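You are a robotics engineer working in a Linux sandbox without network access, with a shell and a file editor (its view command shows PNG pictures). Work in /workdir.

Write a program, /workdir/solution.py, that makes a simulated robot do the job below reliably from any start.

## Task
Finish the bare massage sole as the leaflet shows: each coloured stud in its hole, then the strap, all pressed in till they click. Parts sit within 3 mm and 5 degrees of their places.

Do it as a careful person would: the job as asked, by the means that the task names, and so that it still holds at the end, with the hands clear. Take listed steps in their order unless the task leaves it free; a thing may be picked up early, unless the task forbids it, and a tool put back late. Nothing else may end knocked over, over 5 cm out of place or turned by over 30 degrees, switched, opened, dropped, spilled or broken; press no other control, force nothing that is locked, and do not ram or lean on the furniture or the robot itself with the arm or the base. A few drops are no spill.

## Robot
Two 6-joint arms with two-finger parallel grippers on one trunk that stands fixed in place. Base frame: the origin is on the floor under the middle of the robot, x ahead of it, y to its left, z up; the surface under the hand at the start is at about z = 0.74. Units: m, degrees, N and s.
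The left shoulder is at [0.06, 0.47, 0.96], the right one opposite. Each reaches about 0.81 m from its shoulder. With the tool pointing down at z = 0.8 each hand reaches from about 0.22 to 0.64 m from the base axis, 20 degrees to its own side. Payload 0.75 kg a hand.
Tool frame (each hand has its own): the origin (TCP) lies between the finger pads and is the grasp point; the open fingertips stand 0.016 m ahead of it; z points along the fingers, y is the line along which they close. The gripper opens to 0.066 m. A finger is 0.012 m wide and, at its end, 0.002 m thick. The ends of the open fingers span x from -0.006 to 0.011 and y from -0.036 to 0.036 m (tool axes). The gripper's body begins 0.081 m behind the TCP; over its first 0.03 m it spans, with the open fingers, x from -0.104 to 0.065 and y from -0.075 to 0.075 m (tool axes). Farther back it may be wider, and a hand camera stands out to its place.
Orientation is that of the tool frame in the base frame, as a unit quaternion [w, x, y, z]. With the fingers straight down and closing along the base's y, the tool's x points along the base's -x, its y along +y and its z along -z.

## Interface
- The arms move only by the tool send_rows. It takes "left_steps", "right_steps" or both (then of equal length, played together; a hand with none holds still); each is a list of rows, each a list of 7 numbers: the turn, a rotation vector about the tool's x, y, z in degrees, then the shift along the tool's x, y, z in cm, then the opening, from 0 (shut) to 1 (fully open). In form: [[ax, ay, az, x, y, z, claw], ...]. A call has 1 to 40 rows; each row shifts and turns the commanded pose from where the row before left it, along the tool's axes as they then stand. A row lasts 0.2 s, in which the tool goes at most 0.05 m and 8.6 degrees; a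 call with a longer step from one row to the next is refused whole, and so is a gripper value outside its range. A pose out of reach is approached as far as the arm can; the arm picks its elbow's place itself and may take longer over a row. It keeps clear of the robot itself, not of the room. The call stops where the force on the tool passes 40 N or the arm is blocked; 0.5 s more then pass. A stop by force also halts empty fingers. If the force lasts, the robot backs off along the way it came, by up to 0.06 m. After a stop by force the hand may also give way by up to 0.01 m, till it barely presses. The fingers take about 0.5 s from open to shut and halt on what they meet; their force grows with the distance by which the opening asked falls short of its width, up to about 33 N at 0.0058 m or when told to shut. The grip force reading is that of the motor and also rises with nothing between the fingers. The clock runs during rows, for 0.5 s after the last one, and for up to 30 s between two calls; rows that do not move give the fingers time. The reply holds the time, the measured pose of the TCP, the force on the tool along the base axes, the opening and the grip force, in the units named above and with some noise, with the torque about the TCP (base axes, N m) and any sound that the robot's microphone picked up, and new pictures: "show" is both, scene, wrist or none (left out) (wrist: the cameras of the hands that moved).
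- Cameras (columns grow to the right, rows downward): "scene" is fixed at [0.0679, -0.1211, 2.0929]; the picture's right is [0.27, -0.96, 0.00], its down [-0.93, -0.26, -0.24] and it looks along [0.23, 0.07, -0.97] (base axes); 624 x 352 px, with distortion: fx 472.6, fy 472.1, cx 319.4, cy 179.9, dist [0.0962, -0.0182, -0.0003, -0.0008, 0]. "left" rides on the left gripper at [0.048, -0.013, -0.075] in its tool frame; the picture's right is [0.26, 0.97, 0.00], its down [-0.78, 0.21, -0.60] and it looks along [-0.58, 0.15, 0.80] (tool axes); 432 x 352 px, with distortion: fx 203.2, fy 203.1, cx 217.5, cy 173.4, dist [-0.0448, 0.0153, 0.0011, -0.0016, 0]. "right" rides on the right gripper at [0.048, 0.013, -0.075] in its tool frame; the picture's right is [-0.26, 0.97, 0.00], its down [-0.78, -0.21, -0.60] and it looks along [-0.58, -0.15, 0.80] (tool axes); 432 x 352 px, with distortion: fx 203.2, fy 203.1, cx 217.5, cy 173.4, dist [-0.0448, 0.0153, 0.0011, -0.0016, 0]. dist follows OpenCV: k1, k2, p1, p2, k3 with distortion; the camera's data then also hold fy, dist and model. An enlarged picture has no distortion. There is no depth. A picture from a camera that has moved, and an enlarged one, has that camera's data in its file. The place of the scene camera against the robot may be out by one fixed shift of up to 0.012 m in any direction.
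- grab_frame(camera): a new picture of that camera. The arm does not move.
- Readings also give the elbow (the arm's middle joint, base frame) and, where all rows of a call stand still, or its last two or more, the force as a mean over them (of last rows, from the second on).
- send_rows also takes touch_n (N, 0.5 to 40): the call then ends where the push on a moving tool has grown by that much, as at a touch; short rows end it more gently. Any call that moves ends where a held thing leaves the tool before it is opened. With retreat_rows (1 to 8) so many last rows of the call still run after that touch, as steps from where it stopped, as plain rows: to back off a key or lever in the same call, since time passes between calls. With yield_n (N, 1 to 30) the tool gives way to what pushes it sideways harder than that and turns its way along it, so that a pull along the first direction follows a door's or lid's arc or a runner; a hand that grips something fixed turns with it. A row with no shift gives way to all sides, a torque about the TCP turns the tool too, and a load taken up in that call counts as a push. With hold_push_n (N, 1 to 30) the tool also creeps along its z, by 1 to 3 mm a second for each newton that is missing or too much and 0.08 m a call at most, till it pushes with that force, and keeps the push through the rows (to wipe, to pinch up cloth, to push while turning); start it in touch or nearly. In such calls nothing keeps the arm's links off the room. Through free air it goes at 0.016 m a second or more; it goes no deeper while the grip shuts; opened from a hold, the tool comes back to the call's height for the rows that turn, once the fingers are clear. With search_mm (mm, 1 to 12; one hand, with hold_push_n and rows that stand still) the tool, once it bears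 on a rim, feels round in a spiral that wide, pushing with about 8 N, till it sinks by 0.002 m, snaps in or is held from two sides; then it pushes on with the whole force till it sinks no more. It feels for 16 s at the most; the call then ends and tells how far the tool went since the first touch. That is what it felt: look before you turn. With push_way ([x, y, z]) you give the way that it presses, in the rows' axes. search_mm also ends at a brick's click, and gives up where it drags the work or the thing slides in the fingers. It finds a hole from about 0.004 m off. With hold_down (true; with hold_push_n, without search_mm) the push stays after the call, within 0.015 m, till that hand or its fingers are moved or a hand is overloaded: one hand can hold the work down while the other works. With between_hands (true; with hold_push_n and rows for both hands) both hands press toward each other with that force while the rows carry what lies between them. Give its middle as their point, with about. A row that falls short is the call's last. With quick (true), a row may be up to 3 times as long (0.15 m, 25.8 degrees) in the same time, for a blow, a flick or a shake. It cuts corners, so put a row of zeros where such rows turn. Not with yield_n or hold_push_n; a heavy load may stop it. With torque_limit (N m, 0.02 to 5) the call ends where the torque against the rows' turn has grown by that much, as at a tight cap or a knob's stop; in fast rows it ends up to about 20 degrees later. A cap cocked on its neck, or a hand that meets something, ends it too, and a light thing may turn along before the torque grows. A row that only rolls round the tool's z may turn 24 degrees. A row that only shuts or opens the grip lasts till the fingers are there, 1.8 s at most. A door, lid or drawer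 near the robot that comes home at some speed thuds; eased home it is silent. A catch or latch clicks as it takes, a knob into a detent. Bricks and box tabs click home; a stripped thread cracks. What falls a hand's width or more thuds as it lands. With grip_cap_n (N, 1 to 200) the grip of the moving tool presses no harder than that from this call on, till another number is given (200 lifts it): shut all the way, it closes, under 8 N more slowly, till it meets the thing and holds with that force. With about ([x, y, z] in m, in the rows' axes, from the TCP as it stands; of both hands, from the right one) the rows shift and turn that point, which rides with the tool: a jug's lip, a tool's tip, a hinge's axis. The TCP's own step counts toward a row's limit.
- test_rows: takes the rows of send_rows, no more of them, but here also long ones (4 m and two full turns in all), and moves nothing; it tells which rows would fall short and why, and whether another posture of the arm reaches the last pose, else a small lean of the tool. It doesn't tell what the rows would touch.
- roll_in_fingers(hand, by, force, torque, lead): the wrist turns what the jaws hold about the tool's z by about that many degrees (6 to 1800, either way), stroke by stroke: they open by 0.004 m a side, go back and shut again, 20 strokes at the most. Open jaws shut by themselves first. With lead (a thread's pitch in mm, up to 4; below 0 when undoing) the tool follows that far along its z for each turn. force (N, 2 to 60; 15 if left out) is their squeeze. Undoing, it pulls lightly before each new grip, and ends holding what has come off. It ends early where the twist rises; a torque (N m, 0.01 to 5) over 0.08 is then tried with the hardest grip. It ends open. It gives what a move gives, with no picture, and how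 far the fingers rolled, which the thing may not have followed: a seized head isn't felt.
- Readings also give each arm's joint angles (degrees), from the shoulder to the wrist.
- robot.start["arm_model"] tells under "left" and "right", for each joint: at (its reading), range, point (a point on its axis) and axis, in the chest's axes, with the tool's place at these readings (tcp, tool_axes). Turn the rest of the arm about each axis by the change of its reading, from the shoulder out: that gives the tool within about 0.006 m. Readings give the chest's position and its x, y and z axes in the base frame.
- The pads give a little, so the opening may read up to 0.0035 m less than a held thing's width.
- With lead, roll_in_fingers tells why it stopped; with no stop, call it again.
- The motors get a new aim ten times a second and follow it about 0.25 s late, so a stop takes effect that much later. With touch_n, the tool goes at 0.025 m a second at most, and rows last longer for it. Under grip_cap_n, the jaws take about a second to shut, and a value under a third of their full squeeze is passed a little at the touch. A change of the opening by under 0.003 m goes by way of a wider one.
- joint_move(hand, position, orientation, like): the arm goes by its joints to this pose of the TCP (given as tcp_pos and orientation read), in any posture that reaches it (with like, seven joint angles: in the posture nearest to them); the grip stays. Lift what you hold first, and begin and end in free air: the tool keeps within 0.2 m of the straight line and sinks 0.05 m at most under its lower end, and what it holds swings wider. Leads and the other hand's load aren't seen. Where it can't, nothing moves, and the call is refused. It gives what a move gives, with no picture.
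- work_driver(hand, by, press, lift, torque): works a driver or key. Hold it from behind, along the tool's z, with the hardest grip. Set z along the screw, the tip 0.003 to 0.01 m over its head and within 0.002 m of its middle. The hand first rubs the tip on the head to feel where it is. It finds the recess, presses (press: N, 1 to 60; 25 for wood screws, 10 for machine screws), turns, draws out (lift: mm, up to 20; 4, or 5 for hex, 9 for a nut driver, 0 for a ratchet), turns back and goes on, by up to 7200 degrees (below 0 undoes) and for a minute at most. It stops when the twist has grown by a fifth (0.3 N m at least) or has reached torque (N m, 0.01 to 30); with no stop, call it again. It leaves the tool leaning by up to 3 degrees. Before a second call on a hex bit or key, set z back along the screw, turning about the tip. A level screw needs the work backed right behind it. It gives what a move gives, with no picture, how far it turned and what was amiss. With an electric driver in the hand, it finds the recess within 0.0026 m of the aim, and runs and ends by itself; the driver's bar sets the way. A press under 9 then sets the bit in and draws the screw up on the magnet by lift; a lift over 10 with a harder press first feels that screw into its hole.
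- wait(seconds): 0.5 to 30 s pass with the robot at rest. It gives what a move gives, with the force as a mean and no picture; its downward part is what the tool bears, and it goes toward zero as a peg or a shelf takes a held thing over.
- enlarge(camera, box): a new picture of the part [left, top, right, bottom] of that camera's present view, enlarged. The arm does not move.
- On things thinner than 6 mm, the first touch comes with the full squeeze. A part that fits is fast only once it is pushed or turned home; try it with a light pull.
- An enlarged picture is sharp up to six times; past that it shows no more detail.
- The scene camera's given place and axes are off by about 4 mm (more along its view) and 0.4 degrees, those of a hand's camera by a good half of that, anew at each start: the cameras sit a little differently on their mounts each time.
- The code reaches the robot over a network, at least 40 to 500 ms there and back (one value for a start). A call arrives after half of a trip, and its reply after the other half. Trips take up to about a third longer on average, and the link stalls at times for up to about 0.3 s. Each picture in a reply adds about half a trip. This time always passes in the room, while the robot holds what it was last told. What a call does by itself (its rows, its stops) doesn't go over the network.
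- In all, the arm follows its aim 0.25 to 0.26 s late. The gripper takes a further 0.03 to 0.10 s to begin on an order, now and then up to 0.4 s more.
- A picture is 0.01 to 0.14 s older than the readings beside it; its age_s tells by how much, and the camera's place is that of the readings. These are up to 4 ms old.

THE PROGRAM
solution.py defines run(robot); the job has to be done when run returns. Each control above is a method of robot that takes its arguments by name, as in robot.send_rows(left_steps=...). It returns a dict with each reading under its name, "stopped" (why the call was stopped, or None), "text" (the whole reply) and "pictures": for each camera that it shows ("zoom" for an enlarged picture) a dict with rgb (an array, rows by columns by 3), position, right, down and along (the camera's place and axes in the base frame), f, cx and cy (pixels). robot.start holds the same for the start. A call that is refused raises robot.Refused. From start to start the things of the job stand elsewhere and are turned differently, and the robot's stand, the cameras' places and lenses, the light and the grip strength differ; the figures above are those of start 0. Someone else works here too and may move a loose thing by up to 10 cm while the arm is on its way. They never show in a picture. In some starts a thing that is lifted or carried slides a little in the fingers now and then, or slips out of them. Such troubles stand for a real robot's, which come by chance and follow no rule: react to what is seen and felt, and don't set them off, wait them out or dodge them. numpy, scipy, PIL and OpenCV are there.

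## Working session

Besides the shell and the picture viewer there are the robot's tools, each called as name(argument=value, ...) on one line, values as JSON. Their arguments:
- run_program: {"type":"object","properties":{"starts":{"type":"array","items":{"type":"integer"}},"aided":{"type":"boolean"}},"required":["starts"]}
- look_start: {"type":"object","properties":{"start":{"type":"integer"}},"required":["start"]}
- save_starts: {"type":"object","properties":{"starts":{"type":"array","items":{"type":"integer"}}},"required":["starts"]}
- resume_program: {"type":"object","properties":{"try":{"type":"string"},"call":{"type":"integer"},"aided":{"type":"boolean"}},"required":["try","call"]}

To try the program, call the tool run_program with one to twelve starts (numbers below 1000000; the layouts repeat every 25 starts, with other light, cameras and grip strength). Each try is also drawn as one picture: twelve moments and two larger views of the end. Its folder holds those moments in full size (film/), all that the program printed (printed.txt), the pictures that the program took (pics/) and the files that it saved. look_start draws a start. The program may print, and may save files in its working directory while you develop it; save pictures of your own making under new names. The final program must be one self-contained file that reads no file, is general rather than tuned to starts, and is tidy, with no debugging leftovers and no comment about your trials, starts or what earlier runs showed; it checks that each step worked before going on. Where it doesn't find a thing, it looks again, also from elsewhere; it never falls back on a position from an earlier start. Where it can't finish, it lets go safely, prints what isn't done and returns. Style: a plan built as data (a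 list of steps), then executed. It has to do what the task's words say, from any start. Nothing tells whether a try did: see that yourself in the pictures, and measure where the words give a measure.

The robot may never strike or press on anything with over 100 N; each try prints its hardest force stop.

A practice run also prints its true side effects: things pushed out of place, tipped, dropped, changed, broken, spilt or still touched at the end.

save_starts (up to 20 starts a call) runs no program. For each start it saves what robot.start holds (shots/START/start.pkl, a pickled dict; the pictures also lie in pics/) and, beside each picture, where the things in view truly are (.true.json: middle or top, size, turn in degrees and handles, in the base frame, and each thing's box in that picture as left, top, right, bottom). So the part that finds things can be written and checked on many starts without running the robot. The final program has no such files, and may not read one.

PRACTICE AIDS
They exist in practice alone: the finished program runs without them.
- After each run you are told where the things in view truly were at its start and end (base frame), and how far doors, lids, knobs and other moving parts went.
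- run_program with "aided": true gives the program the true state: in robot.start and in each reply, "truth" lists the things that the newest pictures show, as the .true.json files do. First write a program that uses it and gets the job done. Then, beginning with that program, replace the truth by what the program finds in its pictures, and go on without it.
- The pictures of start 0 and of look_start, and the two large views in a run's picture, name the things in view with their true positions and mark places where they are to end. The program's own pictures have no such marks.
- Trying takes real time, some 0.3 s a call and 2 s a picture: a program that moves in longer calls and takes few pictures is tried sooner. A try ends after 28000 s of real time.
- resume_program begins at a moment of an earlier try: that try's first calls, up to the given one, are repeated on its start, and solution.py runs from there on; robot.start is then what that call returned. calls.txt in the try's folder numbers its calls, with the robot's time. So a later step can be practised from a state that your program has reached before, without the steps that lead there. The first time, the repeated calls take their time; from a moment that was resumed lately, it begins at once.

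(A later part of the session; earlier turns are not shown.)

```bash
cd /workdir && wc -l src/*.py && cat build.sh && cat ed.py && cat src/p0_head.py src/p1_arm.py
```

```text
   86 src/p0_head.py
  292 src/p1_arm.py
  159 src/p2_view.py
  203 src/p3_holes.py
   89 src/p4_things.py
  132 src/p5_fit.py
  161 src/p6_bench.py
  126 src/p7_plan.py
  405 src/p8_job.py
 1653 total
#!/bin/bash
cd /workdir
if [ "$1" = final ]; then cat src/p*.py | grep -v '#D$' > solution.py; else cat src/p*.py "$@" wrap.py > solution.py; fi
python3 -m py_compile solution.py
def sub(f,a,b):
    f='/workdir/src/'+[x for x in __import__('os').listdir('/workdir/src') if x.startswith(f)][0];s=open(f).read();assert s.count(a)==1,(f,a,s.count(a));open(f,'w').write(s.replace(a,b))
def between(f,a,b,new):
    f='/workdir/src/'+[x for x in __import__('os').listdir('/workdir/src') if x.startswith(f)][0];s=open(f).read();i=s.index(a);j=s.index(b,i) if b else len(s);open(f,'w').write(s[:i]+new+s[j:])
"""Finish the massage slipper: twelve studs and then the strap, each pressed in till it clicks."""
import functools
import itertools

import cv2
import numpy as np
from scipy import ndimage
from scipy.optimize import least_squares
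from scipy.spatial import ConvexHull, cKDTree
from scipy.spatial.transform import Rotation

MM = 0.001
DEG = np.pi / 180
UP = np.array([0.0, 0.0, 1.0])
TABLE = 0.74

# The leaflet's steps. Places are in mm from the sole's middle, toward the toe and to the left.
PLAN = [
    ("white", (64, 0)), ("white", (-76, 0)),
    ("red", (100, 17)), ("red", (26, -18)), ("red", (-44, 19)),
    ("green", (100, -21)), ("green", (-10, 20)), ("green", (-44, -17)),
    ("yellow", (-107, 17)), ("yellow", (-107, -17)), ("yellow", (26, 18)), ("yellow", (-10, -18)),
    ("strap", (26, 0)),
]
STRAP_PEGS = np.array([(13, 42.5), (13, -42.5), (-13, 42.5), (-13, -42.5)]) * MM
SOLE_HOLES = np.vstack([np.array([place for _, place in PLAN[:-1]]) * MM,
                        STRAP_PEGS + np.array(PLAN[-1][1]) * MM])
SOLE_OUTLINE = np.array([
    (-136, 0), (-133, -14), (-125, -29), (-110, -40), (-90, -44), (-40, -45), (0, -50), (40, -54), (80, -56),
    (100, -54), (115, -47), (130, -34), (139, -14), (139, 4), (130, 24), (115, 39), (100, 47), (80, 53),
    (60, 55), (20, 55), (-40, 48), (-90, 46), (-110, 41), (-125, 29), (-133, 14)]) * MM
RACK_OUTLINE = np.array([(-93, -70), (93, -70), (93, 70), (-93, 70)]) * MM
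RACK_HOLES = np.array(list(itertools.product((-69, -23, 23, 69), (-46, 0, 46)))) * MM


class Setback(Exception):
    """A step did not work out; it may be tried again after a fresh look."""


# ---------------------------------------------------------------- geometry

def turn(vector):
    return Rotation.from_rotvec(vector).as_matrix()


def turn_of(matrix):
    return Rotation.from_matrix(matrix).as_rotvec()


def about(axis, angle):
    """Rotation about x, y or z (0, 1, 2); the angle may be an array."""
    i, j = (axis + 1) % 3, (axis + 2) % 3
    out = np.zeros(np.shape(angle) + (3, 3))
    out[..., axis, axis] = 1
    out[..., i, i] = out[..., j, j] = np.cos(angle)
    out[..., j, i] = np.sin(angle)
    out[..., i, j] = -np.sin(angle)
    return out


def norm(vector):
    return np.linalg.norm(vector, axis=-1)


def unit(vector):
    return vector / np.maximum(norm(vector), 1e-12)[..., None]


def heading(vector):
    return np.arctan2(vector[..., 1], vector[..., 0])


def wrapped(angle):
    return (angle + np.pi) % (2 * np.pi) - np.pi


def at_height(xy, z):
    xy = np.asarray(xy, float)[..., :2]
    return np.concatenate([xy, np.full(xy.shape[:-1] + (1,), z)], -1)


def attitude(yaw, lean, bank=0.0):
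    """Tool axes: fingers down, leant toward the heading yaw, then banked about that heading."""
    return about(2, yaw) @ about(0, bank) @ about(1, -lean) @ np.diag([-1.0, 1.0, -1.0])


# ---------------------------------------------------------------- arms

UPPER_ARM, FOREARM, HAND, ELBOW_BEND = np.hypot(0.3, 0.06), 0.3, 0.1998, np.arctan2(0.06, 0.3)
FULL_OPENING = 0.066
HARDEST_PUSH = 35
STIFFNESS = np.array([43, 265, 227, 10, 37, 10])  # of the joints, in N m a radian
TREMOR = np.array([0.02, 0.03, 0.08, 0.08, 0.09, 0.12]) * DEG  # of the motors' aim; it shakes the joints along
# Sections of a finger in the tool frame, in mm: z, x from, x to, thickness.
FINGER = np.array([(15.5, -2.2, 8.4, 1.8), (-10, -8.3, 12.2, 12.4), (-45, -16.5, 24, 22), (-85, -24, 27, 24)])
# Hand camera, rail, second camera and wrist as boxes in the tool frame, in mm.
HAND_BOXES = [((34, -27, -108), (60, 27, -72)), ((34, -27, -108), (66, 27, -82)),
              ((-24, -76, -110), (30, 76, -84)), ((-105, -26, -150), (-20, 26, -90)),
              ((-35, -32, -210), (35, 32, -110))]


def finger_shapes(opening):
    z = 15.5 - np.array([0, 2, 4, 7, 10, 14, 19, 25, 32, 40, 50, 60, 70, 80, 90, 100])
    low, high, thickness = (np.interp(-z, -FINGER[:, 0], FINGER[:, k]) for k in (1, 2, 3))
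    finger = np.vstack([np.column_stack([x, y, z]) for x in (low, (low + high) / 2, high)
                        for y in (0 * z, thickness)]) * MM + (0, opening / 2, 0)
    return finger, finger * (1, -1, 1)


def box_skin(low, high):
    grid = np.array(list(itertools.product(*(np.linspace(a, b, 2 + (b - a) // 14) for a, b in zip(low, high)))))
    return grid[((grid == low) | (grid == high)).any(1)] * MM


HAND_SKIN = np.vstack([box_skin(*box) for box in HAND_BOXES])


def forward(joints, shoulder):
    q = np.moveaxis(joints, -1, 0)
    waist = about(2, q[0])
    upper, fore = waist @ about(1, q[1] + ELBOW_BEND), waist @ about(1, q[1] + q[2])
    axes = fore @ about(2, q[3]) @ about(1, q[4]) @ about(2, q[5])
    return shoulder + UPPER_ARM * upper[..., 2] + FOREARM * fore[..., 2] + HAND * axes[..., 2], axes


def inverse(position, axes, shoulder):
    wrist = position - HAND * axes[..., 2] - shoulder
    span = np.minimum(norm(wrist), 0.6)
    slope = np.arctan2(norm(wrist[..., :2]), wrist[..., 2])
    upper = slope - np.arccos((UPPER_ARM ** 2 + span ** 2 - FOREARM ** 2) / (2 * UPPER_ARM * span))
    fore = slope + np.arccos((FOREARM ** 2 + span ** 2 - UPPER_ARM ** 2) / (2 * FOREARM * span))
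    rest = about(1, -fore) @ about(2, -heading(wrist)) @ axes
    return np.stack([heading(wrist), upper - ELBOW_BEND, fore - upper + ELBOW_BEND,
                     np.arctan2(rest[..., 1, 2], rest[..., 0, 2]),
                     np.arccos(np.clip(rest[..., 2, 2], -1, 1)),
                     np.arctan2(rest[..., 2, 1], -rest[..., 2, 0])], -1)


class Link:
    """Makes the calls to the robot, and listens for parts that click in or pop loose again."""

    def __init__(self, robot):
        self.robot, self.start = robot, robot.start
        self.clicks = self.pops = 0

    def call(self, control, **arguments):
        reply = getattr(self.robot, control)(**arguments)
        self.clicks += str(reply.get("heard")).count("snap")
        self.pops += str(reply.get("heard")).count("pop")
        return reply

    def fastened(self):
        return self.clicks - self.pops


class Arm:
    """One arm: its readings, the correction from read to true poses, and its moves."""

    def __init__(self, link, side):
        self.link, self.side, self.reply = link, side, link.start
        self.sign = 1 if side == "left" else -1
        self.shoulder = np.array([0.06, 0.47 * self.sign, 0.96])
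        self.lens = np.array([0.0478, -0.0127 * self.sign, -0.075])
        self.lens_axes = about(2, -(90 + 14.87 * self.sign) * DEG) @ about(0, 36.65 * DEG) @ about(2, np.pi)
        # Six joint offsets, shift of the shoulder, shift of the camera, tilt of the camera, tilt of the shoulder.
        self.errors = np.zeros(16)
        self.friction = np.array([0.12, 0.9, 0.3, 0.1, 0.2, 0.1]) * DEG
        self.lead = np.zeros(6)  # how far each joint's command is ahead of its reading
        self.opening = FULL_OPENING
        self.parked = False
        self.held = None  # the part in the fingers, in the tool frame
        self.grip_width = 0.0  # of the part that the fingers are at
        self.failed_grips = []
        self.table_colour = np.full(3, 90.0)
        self.whole = View(link.start["pictures"][side], self)

    def reading(self, name):
        return self.reply[f"{self.side}_{name}"]

    def joints(self):
        axes = Rotation.from_quat(np.roll(self.reading("orientation"), -1)).as_matrix()
        return inverse(np.array(self.reading("tcp_pos")), axes, self.shoulder)

    def pose(self, joints=None):
        position, axes = forward((self.joints() if joints is None else joints) + self.errors[:6], 0)
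        tilt = turn([*self.errors[14:], 0])
        return self.shoulder + self.errors[6:9] + position @ tilt.T, tilt @ axes

    def solve(self, position, axes):
        tilt = turn([*self.errors[14:], 0])
        return inverse((position - self.shoulder - self.errors[6:9]) @ tilt, tilt.T @ axes, 0) - self.errors[:6]

    def bearing(self, point):
        return heading(point - self.shoulder)

    def mount(self):
        return self.lens + self.errors[9:12], turn([*self.errors[12:14], 0]) @ self.lens_axes

    def correct_camera(self, position, axes):
        tool = axes @ self.lens_axes.T
        position, tool = self.pose(inverse(position - tool @ self.lens, tool, self.shoulder))
        lens, axes = self.mount()
        return position + tool @ lens, tool @ axes

    def slack(self, joints):
        """How far each joint sags under the arm's weight, and how far friction holds it back."""
        stretch = norm(forward(joints, 0)[0][:2]) - 0.4
        return (np.array([0, 0.4 + 3.2 * stretch, -0.2, 0, 0.25, 0]) * DEG,
                self.friction + np.array([0, 1.3 * stretch, 0, 0, 0, 0]) * DEG)

    def learn_friction(self):
        """Rock all joints to and fro, and see by how much each falls short."""
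        for number in range(7):
            way = (-1) ** number * np.array([1, -1, -1, 1, 1, -1])
            station = self.joints() + 2 * DEG * way
            self.follow([(station, 0.012)])
            log('      rock', (station - self.joints()) * way / DEG * 100)  #D
            if number:
                self.friction = self.friction + (station - self.joints()) * way / 2 / number
        self.friction = np.maximum(self.friction - TREMOR, 0)
        log('friction', self.side, self.friction / DEG * 100)  #D

    def send(self, rows, **options):
        """Play rows. Only a call that is meant to bear on something may end early."""
        rows, clicks = [[*map(float, row), float(self.opening / FULL_OPENING)] for row in rows], self.link.clicks
        self.parked = False
        for first in range(0, len(rows), 40):
            self.reply = self.link.call("send_rows", **{self.side + "_steps": rows[first:first + 40]}, **options)
            if self.reply["stopped"]:
                self.lead = np.zeros(6)
                break
        if self.link.clicks > clicks:
            self.held = None  # it belongs to the sole now
        if self.held and self.reading("width") < self.grip_width / 5:
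            self.held = None
            raise Setback("the part slipped out of the fingers")
        if self.reply["stopped"] and not options:
            raise Setback(self.reply["stopped"])

    def rows_between(self, start, end, pace):
        for count in itertools.count(1):
            positions, axes = forward(np.linspace(start, end, count + 1), self.shoulder)
            back = axes[:-1].transpose(0, 2, 1)
            turns, shifts = turn_of(back @ axes[1:]), np.einsum("nij,nj->ni", back, np.diff(positions, axis=0))
            if norm(turns).max() < 8 * DEG and norm(shifts).max() < pace:
                return list(np.hstack([turns / DEG, shifts * 100]))

    def follow(self, legs, **options):
        """Go through (joint readings, metres a row) legs, aiming past each by what sag and friction take."""
        here, rows = self.joints(), []
        for station, pace in legs:
            way = np.clip((station - here) / (0.04 * DEG), -1, 1)
            start, end = (friction * way - sag for sag, friction in map(self.slack, (here, station)))
            rows += self.rows_between(here + self.lead, here + start, 0.045)
            rows += self.rows_between(here + start, station + end, pace)
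            here, self.lead = station, end
        self.send(rows + [np.zeros(6)], **options)
        if options and not self.reply["stopped"]:
            self.lead = self.lead + here - self.joints()

    def move(self, position, axes, pace=0.006, **options):
        self.follow([(self.solve(position, axes), pace)], **options)

    def back_off(self, shift):
        position, axes = self.pose()
        for _ in range(3):
            if (self.pose()[0] - position) @ shift < 0.75 * shift @ shift:
                self.move(position + shift, axes)
        log('    risen', (self.pose()[0] - position - shift) / MM, self.reading('ft_force'))  #D

    def set_opening(self, opening):
        self.opening = min(opening, FULL_OPENING)
        self.send(np.zeros((2, 6)))

    def lower(self, position, axes, beside, above, way=UP):
        """Come down onto a pose from that way in ever shorter steps, till no farther beside and above it than this."""
        arrears = np.zeros(6)
        for _ in range(9):
            error = self.pose()[0] - position
            height = error @ way
            aside = error - height * way
            log('      lower', error / MM, turn_of(self.pose()[1] @ axes.T) / DEG, self.reading('ft_force'))  #D
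            if height < above and norm(aside) < beside or height < -0.3 * MM:
                break
            if (self.pose()[0] - self.pose(self.joints() + arrears)[0]) @ way > 13 * MM:
                self.lead = self.lead + arrears  # the hand bears on something
                log('    blocked', error / MM, self.reading('ft_force'))  #D
                break
            left = max(height * (0.25 if norm(aside) < 1.5 * beside + 0.08 * height else 0.6) - 0.2 * MM, 0)
            joints = self.solve(position + left * way + min(norm(aside) / 4, 0.3 * MM) * unit(aside), axes)
            joints[1] = max(joints[1], self.joints()[1] + 0.04 * DEG)  # the shoulder is too stiff to turn back a little
            self.follow([(joints, 0.006)])
            arrears += joints - self.joints()

    def sink(self, position, axes):
        """Go gently down to a pose and a little past it; gives how far above it the hand has stayed."""
        self.move(position - 2 * MM * UP, axes, 0.003, touch_n=HARDEST_PUSH)
        log('    sunk', (self.pose()[0] - position) / MM, self.reading('ft_force'))  #D
        return self.pose()[0][2] - position[2]

    def press(self, force):
        """Push straight down with that force, aiming past by as much as each joint will give way."""
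        joints = self.joints()
        give = -slopes(lambda q: forward(q, 0)[0][2], joints) / STIFFNESS
        self.follow([(joints + force * give, 0.003)], touch_n=HARDEST_PUSH)

    def feel_for_hole(self):
        down = forward(self.joints(), 0)[1].T @ -UP
        self.send(np.zeros((5, 6)), hold_push_n=8, search_mm=4, push_way=down.tolist())

    def rest_pose(self, eye):
        """The pose near the shoulder in which the arm hides least of the table from that standpoint."""
        sights = unit(map_points(TABLE, 20)[3:24, 7:-7].reshape(-1, 3) - eye)

        def shadow(pose):
            joints, wrist = self.solve(*pose), pose[0] + HAND * UP
            elbow = self.shoulder + UPPER_ARM * about(2, joints[0]) @ about(1, joints[1] + ELBOW_BEND) @ UP
            links = np.linspace([self.shoulder, elbow, wrist], [elbow, wrist, pose[0]], 10).reshape(-1, 1, 3) - eye
            return ((norm(np.cross(links, sights)) < 0.1) & ((links * sights).sum(2) > 0)).any(0).sum()

        bearings = -self.sign * np.array([90, 110, 70, 130, 40, 10, -20, -45]) * DEG
        return min(((self.shoulder + about(2, bearing) @ (0.25, 0, 0.02), attitude(bearing, 0.0))
                    for bearing in bearings), key=shadow)

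    def strain(self, position, axes):
        """How awkward poses are for this arm; infinite where it cannot take them."""
        q = self.solve(position, axes) / DEG
        shoulder, elbow, pitch, rolls = q[..., 1], q[..., 2], q[..., 4], abs(q[..., [3, 5]])
        cost = ((np.maximum(shoulder - 55, 0) / 8) ** 2 + (np.maximum(52 - elbow, 0) / 12) ** 2
                + (np.maximum(28 - pitch, 0) / 10) ** 2 + ((rolls / 130) ** 2).sum(-1))
        for place, frame in self.failed_grips:
            cost = cost + 8 * (norm(position - place) < 0.012) * (abs((axes * frame).sum(-2)).min(-1) > 0.93)
        possible = (shoulder < 71) & (elbow > 31) & (pitch > 13) & (pitch < 120) & (rolls.max(-1) < 166)
        return np.where(possible, cost, np.inf)

    def view(self, picture):
        """The view from the hand, with the outlines of the fingers in it."""
        view = View(picture, self)
        position, axes = self.pose_in(view)
        view.fingers = [position + finger @ axes.T for finger in finger_shapes(self.reading("width"))]
        return view

    def pose_in(self, view):
        """The pose of the tool at the moment of a picture."""
        lens, axes = self.mount()
        return view.origin - view.axes @ axes.T @ lens, view.axes @ axes.T

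    def pose_for(self, goal):
        """The pose of the hand that brings what it holds into the goal pose."""
        axes = goal.axes @ self.held.axes.T
        return goal.position - axes @ self.held.position, axes

    def skin(self):
        load = [part[::3] for part in self.held.parts()] if self.held else []
        return np.vstack([HAND_SKIN, *finger_shapes(max(self.opening, self.reading("width"))), *load])

    def in_sight(self, points):
        """Which points of the tool frame the camera sees past the fingers and what they hold."""
        view, (position, axes) = self.whole, self.pose_in(self.whole)
        parts = [position + part @ axes.T for part in (*finger_shapes(self.grip_width), *self.held.parts())]
        pixels = view.project(position + points @ axes.T)
        return (view.margin(pixels) > 16) & (sample(cv2.dilate(view.silhouette(parts), disc(25)), pixels) == 0)

    def look(self):
        self.whole = self.view(self.link.call("grab_frame", camera=self.side)["pictures"][self.side])
        return self.whole

    def look_closely(self, point, radius):
        position, tool = self.pose()
        lens, axes = self.mount()
        local = ((point - position) @ tool - lens) @ axes
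        size = self.whole.size
        half = size / 2 * np.clip(2 * radius * norm(local) / local[2] ** 2 * self.whole.focal[1] / size[1], 1 / 6, 0.98)
        middle = np.clip(local[:2] / local[2] * self.whole.focal + self.whole.middle, half, size - half)
        box = [int(round(v)) for v in (*(middle - half), *(middle + half))]
        return self.view(self.link.call("enlarge", camera=self.side, box=box)["pictures"]["zoom"])
```

```bash
cd /workdir && cat src/p8_job.py
```

```text
# ---------------------------------------------------------------- the job

# Views of the holes for calibration: share of the way from rack to sole, mm ahead, yaw and lean of the hand.
CALIBRATION_VIEWS = [(0.6, 0, 150, -20), (0.0, -40, 0, 10), (0.3, 30, 70, 0), (0.7, -40, -70, 0),
                     (1.0, 50, 0, 30), (0.3, 0, -50, 32), (0.7, 0, 50, 32), (0.0, 50, 0, 32)]
# Where in the tool frame a stud can be looked at, in mm.
VIEWING_SPOTS = np.array([(-45, 0, 55), (-10, 0, 70), (-70, 0, 90)])
ATTEMPTS = 8


class Job:
    def __init__(self, robot):
        self.link = Link(robot)
        self.arms = [Arm(self.link, side) for side in ("left", "right")]
        self.scene, self.bench = SceneCamera(self.link), Bench()
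        self.mishaps = Setback, robot.Refused
        self.upset = False
        self.misgivings = []  # (part, added cost) for the parts that gave trouble

    # ------------------------------------------------------------ moving about

    def carry(self, arm, position, axes, descent=0.0):
        """Up, over and down to a pose, no higher than the things on the way call for."""
        relief, ends = self.bench.relief(), [arm.pose(), (position + descent * UP, axes)]
        for level in np.arange(TABLE + 0.04, TABLE + 0.3, 0.01):
            stations = [arm.solve(at_height(point, max(point[2], level)), frame) for point, frame in ends]
            if relief.headroom(*arm.pose(np.linspace(*stations, 40)), arm.skin(), self.bench.sole.top).min() > 0.016:
                break
        log('    carry', arm.side, position / MM, 'level', round(level, 2), 'q', arm.solve(position, axes) / DEG)  #D
        arm.follow([(stations[0], 0.012), (stations[1], 0.03), (arm.solve(position, axes), 0.012)])

    def park(self, arm):
        if not arm.parked:
            self.carry(arm, *arm.rest_pose(self.scene.whole.origin))
            arm.parked = True

    def travel(self, arm, position, axes, descent=0.0):
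        for other in self.arms:
            if other is not arm:
                self.park(other)
        self.carry(arm, position, axes, descent)

    def withdraw(self):
        """Put down what is held and take both hands out of the way."""
        for arm in self.arms:
            if arm.held:
                self.set_aside(arm)
            if arm.grip_width:
                self.let_go(arm)
        for arm in self.arms:
            self.park(arm)

    # ------------------------------------------------------------ looking

    def glance(self, arm, focus, yaw, lean, distance):
        """Look at a point of the table from about that pose, or from the nearest one that is safe."""
        relief, axes = self.bench.relief(), attitude(arm.bearing(focus) + yaw * DEG, lean * DEG)
        position = focus - axes @ (-0.03, 0, distance)
        arm.opening = FULL_OPENING
        for _ in range(40):
            if arm.strain(position, axes) > 4:
                position = position + 0.01 * unit(at_height(arm.shoulder - position, 0))
            elif relief.headroom(position[None], axes[None], arm.skin())[0] < 0.04:
                position = position + 0.01 * UP
            else:
                self.travel(arm, position, axes)
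                yield arm.look()
                break

    def look_around(self):
        """Views of the whole table from the hands, for what the scene camera does not show."""
        for arm in self.arms:
            for x, y in ((0.4, 0.22), (0.3, 0.05), (0.5, 0.02), (0.56, 0.2)):
                yield from self.glance(arm, np.array([x, y * arm.sign, TABLE]), 0, -15, 0.16)

    def survey(self):
        """Find sole, rack, loose parts and obstacles afresh."""
        self.withdraw()
        bench, tiles = self.bench, self.scene.tiles()
        for plate in (bench.rack, bench.sole):
            if not plate.search(tiles) and not any(plate.search([view]) for view in self.look_around()):
                raise Setback("the sole or the rack is not to be seen")
        bench.learn_table_colour(tiles)
        top = Overhead(tiles, TABLE + PEG_TIP)
        bench.map_clutter(top)
        bench.loose = bench.spot_parts(top)
        log('survey', bench.sole.place / [MM, MM, DEG], bench.rack.place / [MM, MM, DEG], [(t.kind, *(t.position / MM).round().astype(int).tolist()) for t in bench.loose])  #D
        self.upset = False
        return tiles

    def calibration_views(self, arm):
        for share, ahead, yaw, lean in CALIBRATION_VIEWS:
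            rack, sole = (plate.points(np.array([ahead * MM, 0])) for plate in (self.bench.rack, self.bench.sole))
            yield from self.glance(arm, rack + share * (sole - rack), yaw, lean, 0.11)

    def calibrate(self):
        """Look at the holes from many sides, to learn how far the arms' readings and the cameras are off."""
        for arm in self.arms:
            if not self.upset:
                arm.learn_friction()
        self.survey()
        before = self.bench.sole.holes()
        views = [list(self.calibration_views(arm)) for arm in self.arms]
        tiles = self.survey()
        if norm(self.bench.sole.holes() - before).max() > 2 * MM:
            raise Setback("the sole has been moved")
        calibration = Calibration([self.bench.sole, self.bench.rack])
        for arm, own in zip(self.arms, views):
            arm.errors = np.zeros(16)
            if calibration.add_arm(arm, own) < 4:
                arm.errors = np.zeros(16)
                raise Setback(f"the {arm.side} camera did not make out the holes")
        calibration.finish(self.arms, self.scene, tiles)
        log('cal', ' '.join(f'{len(k)}:{np.sqrt(((v.project(calibration.holes()[k])-p)**2).mean()):.2f}' for v, k, p in calibration.sightings))  #D
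        for own in views:
            for view in own:
                view.update()
            self.bench.learn_table_colour(own)
        self.survey()

    def viewpoint(self, arm, thing, relief, earlier):
        """A pose from which the hand's camera sees the thing aslant, unhidden and from a new side."""
        target = thing.middle()
        yaw, lean, spot = (values.ravel() for values in np.mgrid[-180:180:12, 0:50:8, :len(VIEWING_SPOTS)])
        axes = attitude(yaw * DEG, lean * DEG)
        positions = target - np.einsum("nij,nj->ni", axes, VIEWING_SPOTS[spot] * MM + (thing.radius() - 0.015) * UP)
        eyes = positions + axes @ arm.lens
        sights = unit(eyes - target)
        points = np.vstack(thing.parts())
        cost = arm.strain(positions, axes) / 2 + ((np.arccos(sights[:, 2]) / DEG - 50) / 15) ** 2 + (spot == 2)
        cost += 15 * relief.hides(points[::len(points) // 20], eyes[:, None]).mean(1)
        for view in earlier:
            cost += 12 * np.maximum(sights @ unit(view.origin - target) - 0.55, 0)
        cost[self.bench.relief().headroom(positions, axes, arm.skin()) < 0.018] = np.inf
        if not np.isfinite(cost.min()):
            raise Setback(f"the {thing.kind} part cannot be looked at")
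        return positions[cost.argmin()], axes[cost.argmin()]

    def guesses(self, thing):
        """The poses in which a part may have come to rest about here."""
        plates = [plate for plate in (self.bench.sole, self.bench.rack) if plate.depth_inside(thing.middle()) > -0.01]
        floors = [at_height(thing.middle(), level) for level in [TABLE] + [plate.top for plate in plates]]
        if thing.kind == "strap":
            tilts = [(0, 0), (0, 180), *itertools.product((0, 1), (-18, -9, 9, 18))]
            return [Thing("strap", floor, about(2, yaw * DEG) @ thing.axes @ about(axis, tilt * DEG)).laid_on(floor)
                    for floor in floors + [floor - STRAP_PEG * UP for floor in floors[1:]]
                    for yaw in range(-16, 17, 4) for axis, tilt in tilts]
        poses = [(0, 0), (180, 0), *itertools.product((50, 90, 115, 140, 163), range(0, 360, 30))]
        return ([resting(thing.kind, floor, tilt * DEG, yaw * DEG) for floor in floors for tilt, yaw in poses]
                + [Thing(thing.kind, floor + HEAD_FOOT * UP) for floor in floors[1:]])

    def inspect(self, arm, thing):
        """Find the exact pose of a loose part from two sides."""
        relief, evidence = self.bench.relief(without=thing), []
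        arm.opening = FULL_OPENING
        for _ in range(2):
            self.travel(arm, *self.viewpoint(arm, thing, relief, [e.view for e in evidence]))
            evidence.append(Evidence(arm.look_closely(thing.middle(), thing.radius() + 0.018), thing, relief))
        dump('inspect', thing, evidence, self.guesses(thing))  #D
        fit = best_fit(self.guesses(thing), grid(13), evidence, doubt_of((3, 3, 1), 3 if thing.kind == "strap" else 15))
        report('  inspect', fit, evidence, self)  #D
        if min(likeness(fit, [e]) for e in evidence) < 0.2 or likeness(fit, evidence) < 0.33:
            self.misgivings.append((thing, HOPELESS))
            raise Setback(f"there is no {thing.kind} part where it was expected")
        thing.position, thing.axes = fit.position, fit.axes
        if fit.tilt() < 8 * DEG:
            thing.axes = turn(np.cross(fit.axes[:, 2], UP)) @ fit.axes

    def check_grip(self, arm):
        """See how the part sits in the fingers now; tells if it could be made out."""
        view = arm.look_closely(arm.held.carried_by(*arm.pose()).middle(), arm.held.radius() + 0.01)
        position, axes = arm.pose_in(view)
        thing = arm.held.carried_by(position, axes)
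        evidence = [Evidence(view, thing)]
        dump('grip', thing, evidence, (position, axes))  #D
        fit = fit_in_fingers(thing, evidence, position + axes @ (FINGERTIP - 7 * MM * UP), axes)
        report('  grip', fit, evidence, self)  #D
        log('    moved in hand', (fit.position - thing.position) @ axes / MM, turn_of(fit.axes @ thing.axes.T) @ axes / DEG, 'w', arm.reading('width'), arm.reading('grasp_force'))  #D
        if likeness(fit, evidence) < 0.2:
            return False
        arm.held = fit.seen_from(position, axes)
        return True

    def sight_sole(self, arm, goal):
        """Make sure of the sole's place, from a spot near the goal where the full hand leaves holes in view."""
        sole, relief = self.bench.sole, self.bench.relief()
        position, axes = arm.pose_for(goal)
        positions = position + np.vstack([grid(100, 20) + height * UP for height in (0.05, 0.08, 0.11)])
        holes, eyes = sole.open_holes(), (positions + axes @ arm.lens)[:, None]
        seen = (arm.in_sight((holes - positions[:, None]) @ axes) & ~relief.hides(holes, eyes, 6)
                & (unit(eyes - holes)[..., 2] > 0.5))
        cost = (arm.strain(positions, axes) / 2 + norm(positions - position) / 0.04 - 2 * np.minimum(seen.sum(1), 5)
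                - 2 * seen[:, norm(holes - goal.position).argmin()])
        cost[relief.headroom(positions, axes[None], arm.skin()) < 0.018] = np.inf
        log('    outlook', (positions[cost.argmin()] - position) / MM, seen[cost.argmin()].sum())  #D
        if not np.isfinite(cost.min()):
            raise Setback("the sole cannot be looked at")
        self.travel(arm, positions[cost.argmin()], axes)
        if not sole.correct(arm.look(), goal.position, max(2, int(0.7 * seen[cost.argmin()].sum())), 5 * MM):
            raise Setback("the sole is not where it was")

    # ------------------------------------------------------------ handling

    def pick(self, route, thing):
        arm, way = route.arm, way_in(route.axes, route.width)
        arm.failed_grips.append((route.position, route.axes))  # till it has worked
        arm.opening = opening_for(route.width)
        self.travel(arm, route.position + (0.028 if way is UP else 0.04) * way, route.axes, 0.015)
        evidence = [Evidence(arm.look_closely(thing.middle(), thing.radius() + 0.012), thing, route.relief)]
        dump('hover', thing, evidence)  #D
        fit = best_fit([thing], grid(4), evidence, doubt_of((2, 2, 0.3), 0.5))
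        report('  hover', fit, evidence, self)  #D
        log('    shift', (fit.position - thing.position) / MM)  #D
        if likeness(fit, evidence) < 0.2:
            raise Setback(f"the {thing.kind} part is no longer seen where it was")
        arm.grip_width = route.width
        arm.lower(route.position + fit.position - thing.position, route.axes, 1.3 * MM, 1.3 * MM, way)
        arm.set_opening(0)
        if abs(arm.reading("width") + MM - route.width) > 3 * MM:
            log('    missed', arm.reading('width'), arm.reading('grasp_force'))  #D
            raise Setback(f"the fingers did not close on the {thing.kind} part")
        arm.held = Thing(thing.kind, fit.seen_from(*arm.pose()).position, route.held.axes)
        arm.held.position[1] = route.held.position[1]
        log('    closed', (arm.held.position - route.held.position) / MM, 'w', arm.reading('width'), arm.reading('grasp_force'))  #D
        arm.failed_grips.pop()
        self.bench.loose.remove(thing)

    def let_go(self, arm):
        arm.held = None
        arm.set_opening(opening_for(arm.grip_width))
        arm.back_off(0.035 * way_in(arm.pose()[1], arm.grip_width))
        arm.grip_width = 0.0

    def put(self, arm, goal, plate):
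        """Set the held part down on the rack, or into the sole and press it till it clicks; gives its pose."""
        final, sunk = plate is self.bench.sole, max(plate.top - goal.lowest(), 0)
        local = goal.seen_from(*plate.frame())
        for tries_left in (2, 1, 0):
            if final:
                self.sight_sole(arm, goal)
            planned = arm.pose_for(local.carried_by(*plate.frame()))
            self.travel(arm, planned[0] + (sunk + 0.02) * UP, planned[1], 0.015)
            made_out = self.check_grip(arm)
            if sunk > MM:
                plate.correct(arm.look(), goal.position, 1, 0.8 * MM)
            goal = local.carried_by(*plate.frame())
            position, axes = arm.pose_for(goal)
            if final and not made_out or self.awkwardness(arm, position, axes) > self.awkwardness(arm, *planned) + 40:
                raise Setback(f"the {goal.kind} part has slid in the fingers")
            log('    put lean', round(np.arccos(-axes[2, 2] * .999999) / DEG))  #D
            arm.lower(position + (sunk + 2 * MM) * UP, axes, (0.7 if sunk > MM else 2.5) * MM, 2 * MM)
            short = arm.sink(position, axes)
            if arm.held and short > 4 * MM and sunk > MM:
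                arm.feel_for_hole()
                short = arm.pose()[0][2] - position[2]
                log('    felt', (arm.pose()[0] - position) / MM, arm.reading('ft_force'))  #D
            if not arm.held or short < 5 * MM or sunk < MM or not (final or tries_left):
                break
            arm.back_off(0.02 * UP)
        else:
            raise Setback(f"the {goal.kind} part does not go in")
        for force in (7, 13, 20):
            if final and arm.held:
                arm.press(force)
                log('    pushed', (arm.pose()[0] - position) / MM, arm.reading('ft_force'), arm.reply.get('heard'))  #D
        self.let_go(arm)
        return goal

    def awkwardness(self, arm, position, axes):
        crowding = self.bench.relief().crowding(position[None], axes[None], opening_for(arm.grip_width))
        return arm.strain(position, axes) + crowding[0]

    def set_aside(self, arm):
        """Put the held part on the rack, or straight down if that cannot be done."""
        relief, held = self.bench.relief(), arm.held
        hand = Thing(held.kind, np.zeros(3)).seen_from(held.position, held.axes)
        grips = Grips([(hand.position, hand.axes, arm.grip_width, 0)])
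        ways = [Handling(pose, grips, [arm], relief) for pose in stopovers(held.kind, self.bench.rack, relief)]
        best = min(ways, key=lambda way: way.costs[0, 0], default=None)
        if best and best.costs[0, 0] < HOPELESS:
            goal = held.carried_by(best.positions[0, 0], best.axes[0, 0])
        else:
            goal = held.carried_by(*arm.pose())
            goal = goal.changed((relief.under(goal) - goal.lowest()) * UP)
        self.bench.loose.append(self.put(arm, goal, self.bench.rack))

    def press_home(self, arm, thing):
        """Press a part that stands in its place with the fingertips, harder each time, till it clicks."""
        top = thing.position + thing.axes[:, 2] * (STRAP_TOP if thing.kind == "strap" else HEAD_TOP)
        presses = Grips(fingertip_presses())
        ways = Handling(Thing("top", top), presses, [arm], self.bench.relief(without=thing))
        best = 0, (ways.costs[0] + presses.pushing).argmin()
        position, axes, clicks = ways.positions[best], ways.axes[best], self.link.clicks
        arm.opening = 2 * MM
        self.travel(arm, position + 0.02 * UP, axes, 0.015)
        arm.lower(position + 2 * MM * UP, axes, 1.0 * MM, 2 * MM)
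        arm.sink(position, axes)
        for force in (8, 14, 20, 26):
            if self.link.clicks == clicks:
                arm.press(force)
                log('    tipped', force, (arm.pose()[0] - position) / MM, arm.reading('ft_force'), arm.reply.get('heard'))  #D
        self.bench.loose.remove(thing)
        arm.back_off(0.03 * UP)

    # ------------------------------------------------------------ steps

    def choose(self, step):
        """The loose part that is best taken for a step, and the arm to look at it with."""
        bench = self.bench

        def rate(thing):
            route = Route(thing, bench.seat(step), self.arms, bench)
            doubts = sum(cost for other, cost in self.misgivings
                         if other.kind == thing.kind and norm(other.position - thing.position) < 6 * MM)
            in_the_way = bench.sole.depth_inside(thing.position) > 0
            return doubts + (-1 if in_the_way else min(route.cost, HOPELESS - 1)), route.arm, thing

        rated = [rate(thing) for thing in bench.loose if thing.kind == step[0]]
        views = self.look_around()
        while all(entry[0] >= HOPELESS - 1 for entry in rated) and (view := next(views, None)):
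            for thing in bench.spot_parts(Overhead([view], TABLE + PEG_TIP)):
                new = all(norm(thing.position - other.position) > 6 * MM for _, _, other in rated)
                if thing.kind == step[0] and new and unit(view.origin - thing.position)[2] > 0.6:
                    bench.loose.append(thing)
                    rated.append(rate(thing))
        log('  rated', [(round(c, 1), *(t.position / MM).round().astype(int).tolist()) for c, _, t in rated])  #D
        if not rated:
            raise Setback(f"no {step[0]} part is to be seen")
        return min(rated, key=lambda entry: entry[0])[1:]

    def fit(self, step):
        """Bring a part to its seat, with as many stops on the rack as it takes, and press it in."""
        bench, fastened = self.bench, self.link.fastened()
        arm, thing = self.choose(step)
        self.misgivings.append((thing.changed(0), 10))
        for _ in range(5):
            self.inspect(arm, thing)
            seat = bench.seat(step)
            if norm(thing.position - seat.position) < 4 * MM and thing.tilt() < 12 * DEG:
                return self.press_home(arm, thing)
            route = Route(thing, seat, self.arms, bench)
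            log('  route', round(route.cost, 1), route.arm.side, 'lean', round(np.arccos(-route.axes[2, 2] * .999999) / DEG), 'to', route.direct, route.goal.position / MM, round(route.goal.tilt() / DEG))  #D
            if route.cost > HOPELESS:
                raise Setback(f"the {thing.kind} part cannot be gripped where it lies")
            self.pick(route, thing)
            thing = self.put(route.arm, route.goal, bench.sole if route.direct else bench.rack)
            if route.direct:
                break
            bench.loose.append(thing)
            arm = Route(thing, seat, self.arms, bench).arm
        if self.link.fastened() <= fastened:
            raise Setback(f"the {thing.kind} part has not clicked, or has popped loose")

    def attempt(self, action, *arguments):
        try:
            action(*arguments)
            return True
        except self.mishaps as mishap:
            log('SETBACK', mishap)  #D
            print(f"Setback: {mishap}")
            self.upset = True
            return False

    def place(self, step):
        """Keep at a step till its part has clicked, or stands in its seat and has been pressed."""
        fastened = self.link.fastened()
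        self.bench.note(step, fitted=False)
        for _ in range(ATTEMPTS):
            pressed = (not self.upset or self.attempt(self.survey)) and self.attempt(self.fit, step)
            if pressed or self.link.fastened() > fastened:
                self.bench.note(step, fitted=True)
                return True
        return False

    def complete(self, step):
        """Do a step, and press back any neighbour that pops loose meanwhile; gives what is amiss, if anything."""
        fastened, pops = self.link.fastened(), self.link.pops
        log('STEP', step)  #D
        for other in [step, step] + sorted(self.bench.fitted, key=lambda near: norm(np.subtract(near[1], step[1]))):
            if other is step or self.link.pops > pops and step[0] != "strap":
                if not self.place(other):
                    return "it could not be put in" if other is step else "a neighbour has come out"
                if self.link.fastened() > fastened:
                    return None
                self.upset = True
        return "it is in its place, but was not heard to click and stay"


def run(robot):
    job = Job(robot)
    *studs, strap = PLAN
    amiss = dict.fromkeys(PLAN, "it was not begun")
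    if any(job.attempt(job.calibrate) for _ in range(3)):
        for step in studs * 2:
            if step not in job.bench.fitted:
                amiss[step] = job.complete(step)
        if len(job.bench.fitted) == len(studs):
            amiss[strap] = job.complete(strap)
    any(job.attempt(job.withdraw) for _ in range(3))
    job.attempt(job.survey)  #D
    for (kind, place), fault in amiss.items():
        if fault:
            print(f"Not done: the {kind} part at {place} mm from the sole's middle; {fault}.")
    if not any(amiss.values()):
        print("All twelve studs and the strap have clicked home.")
```

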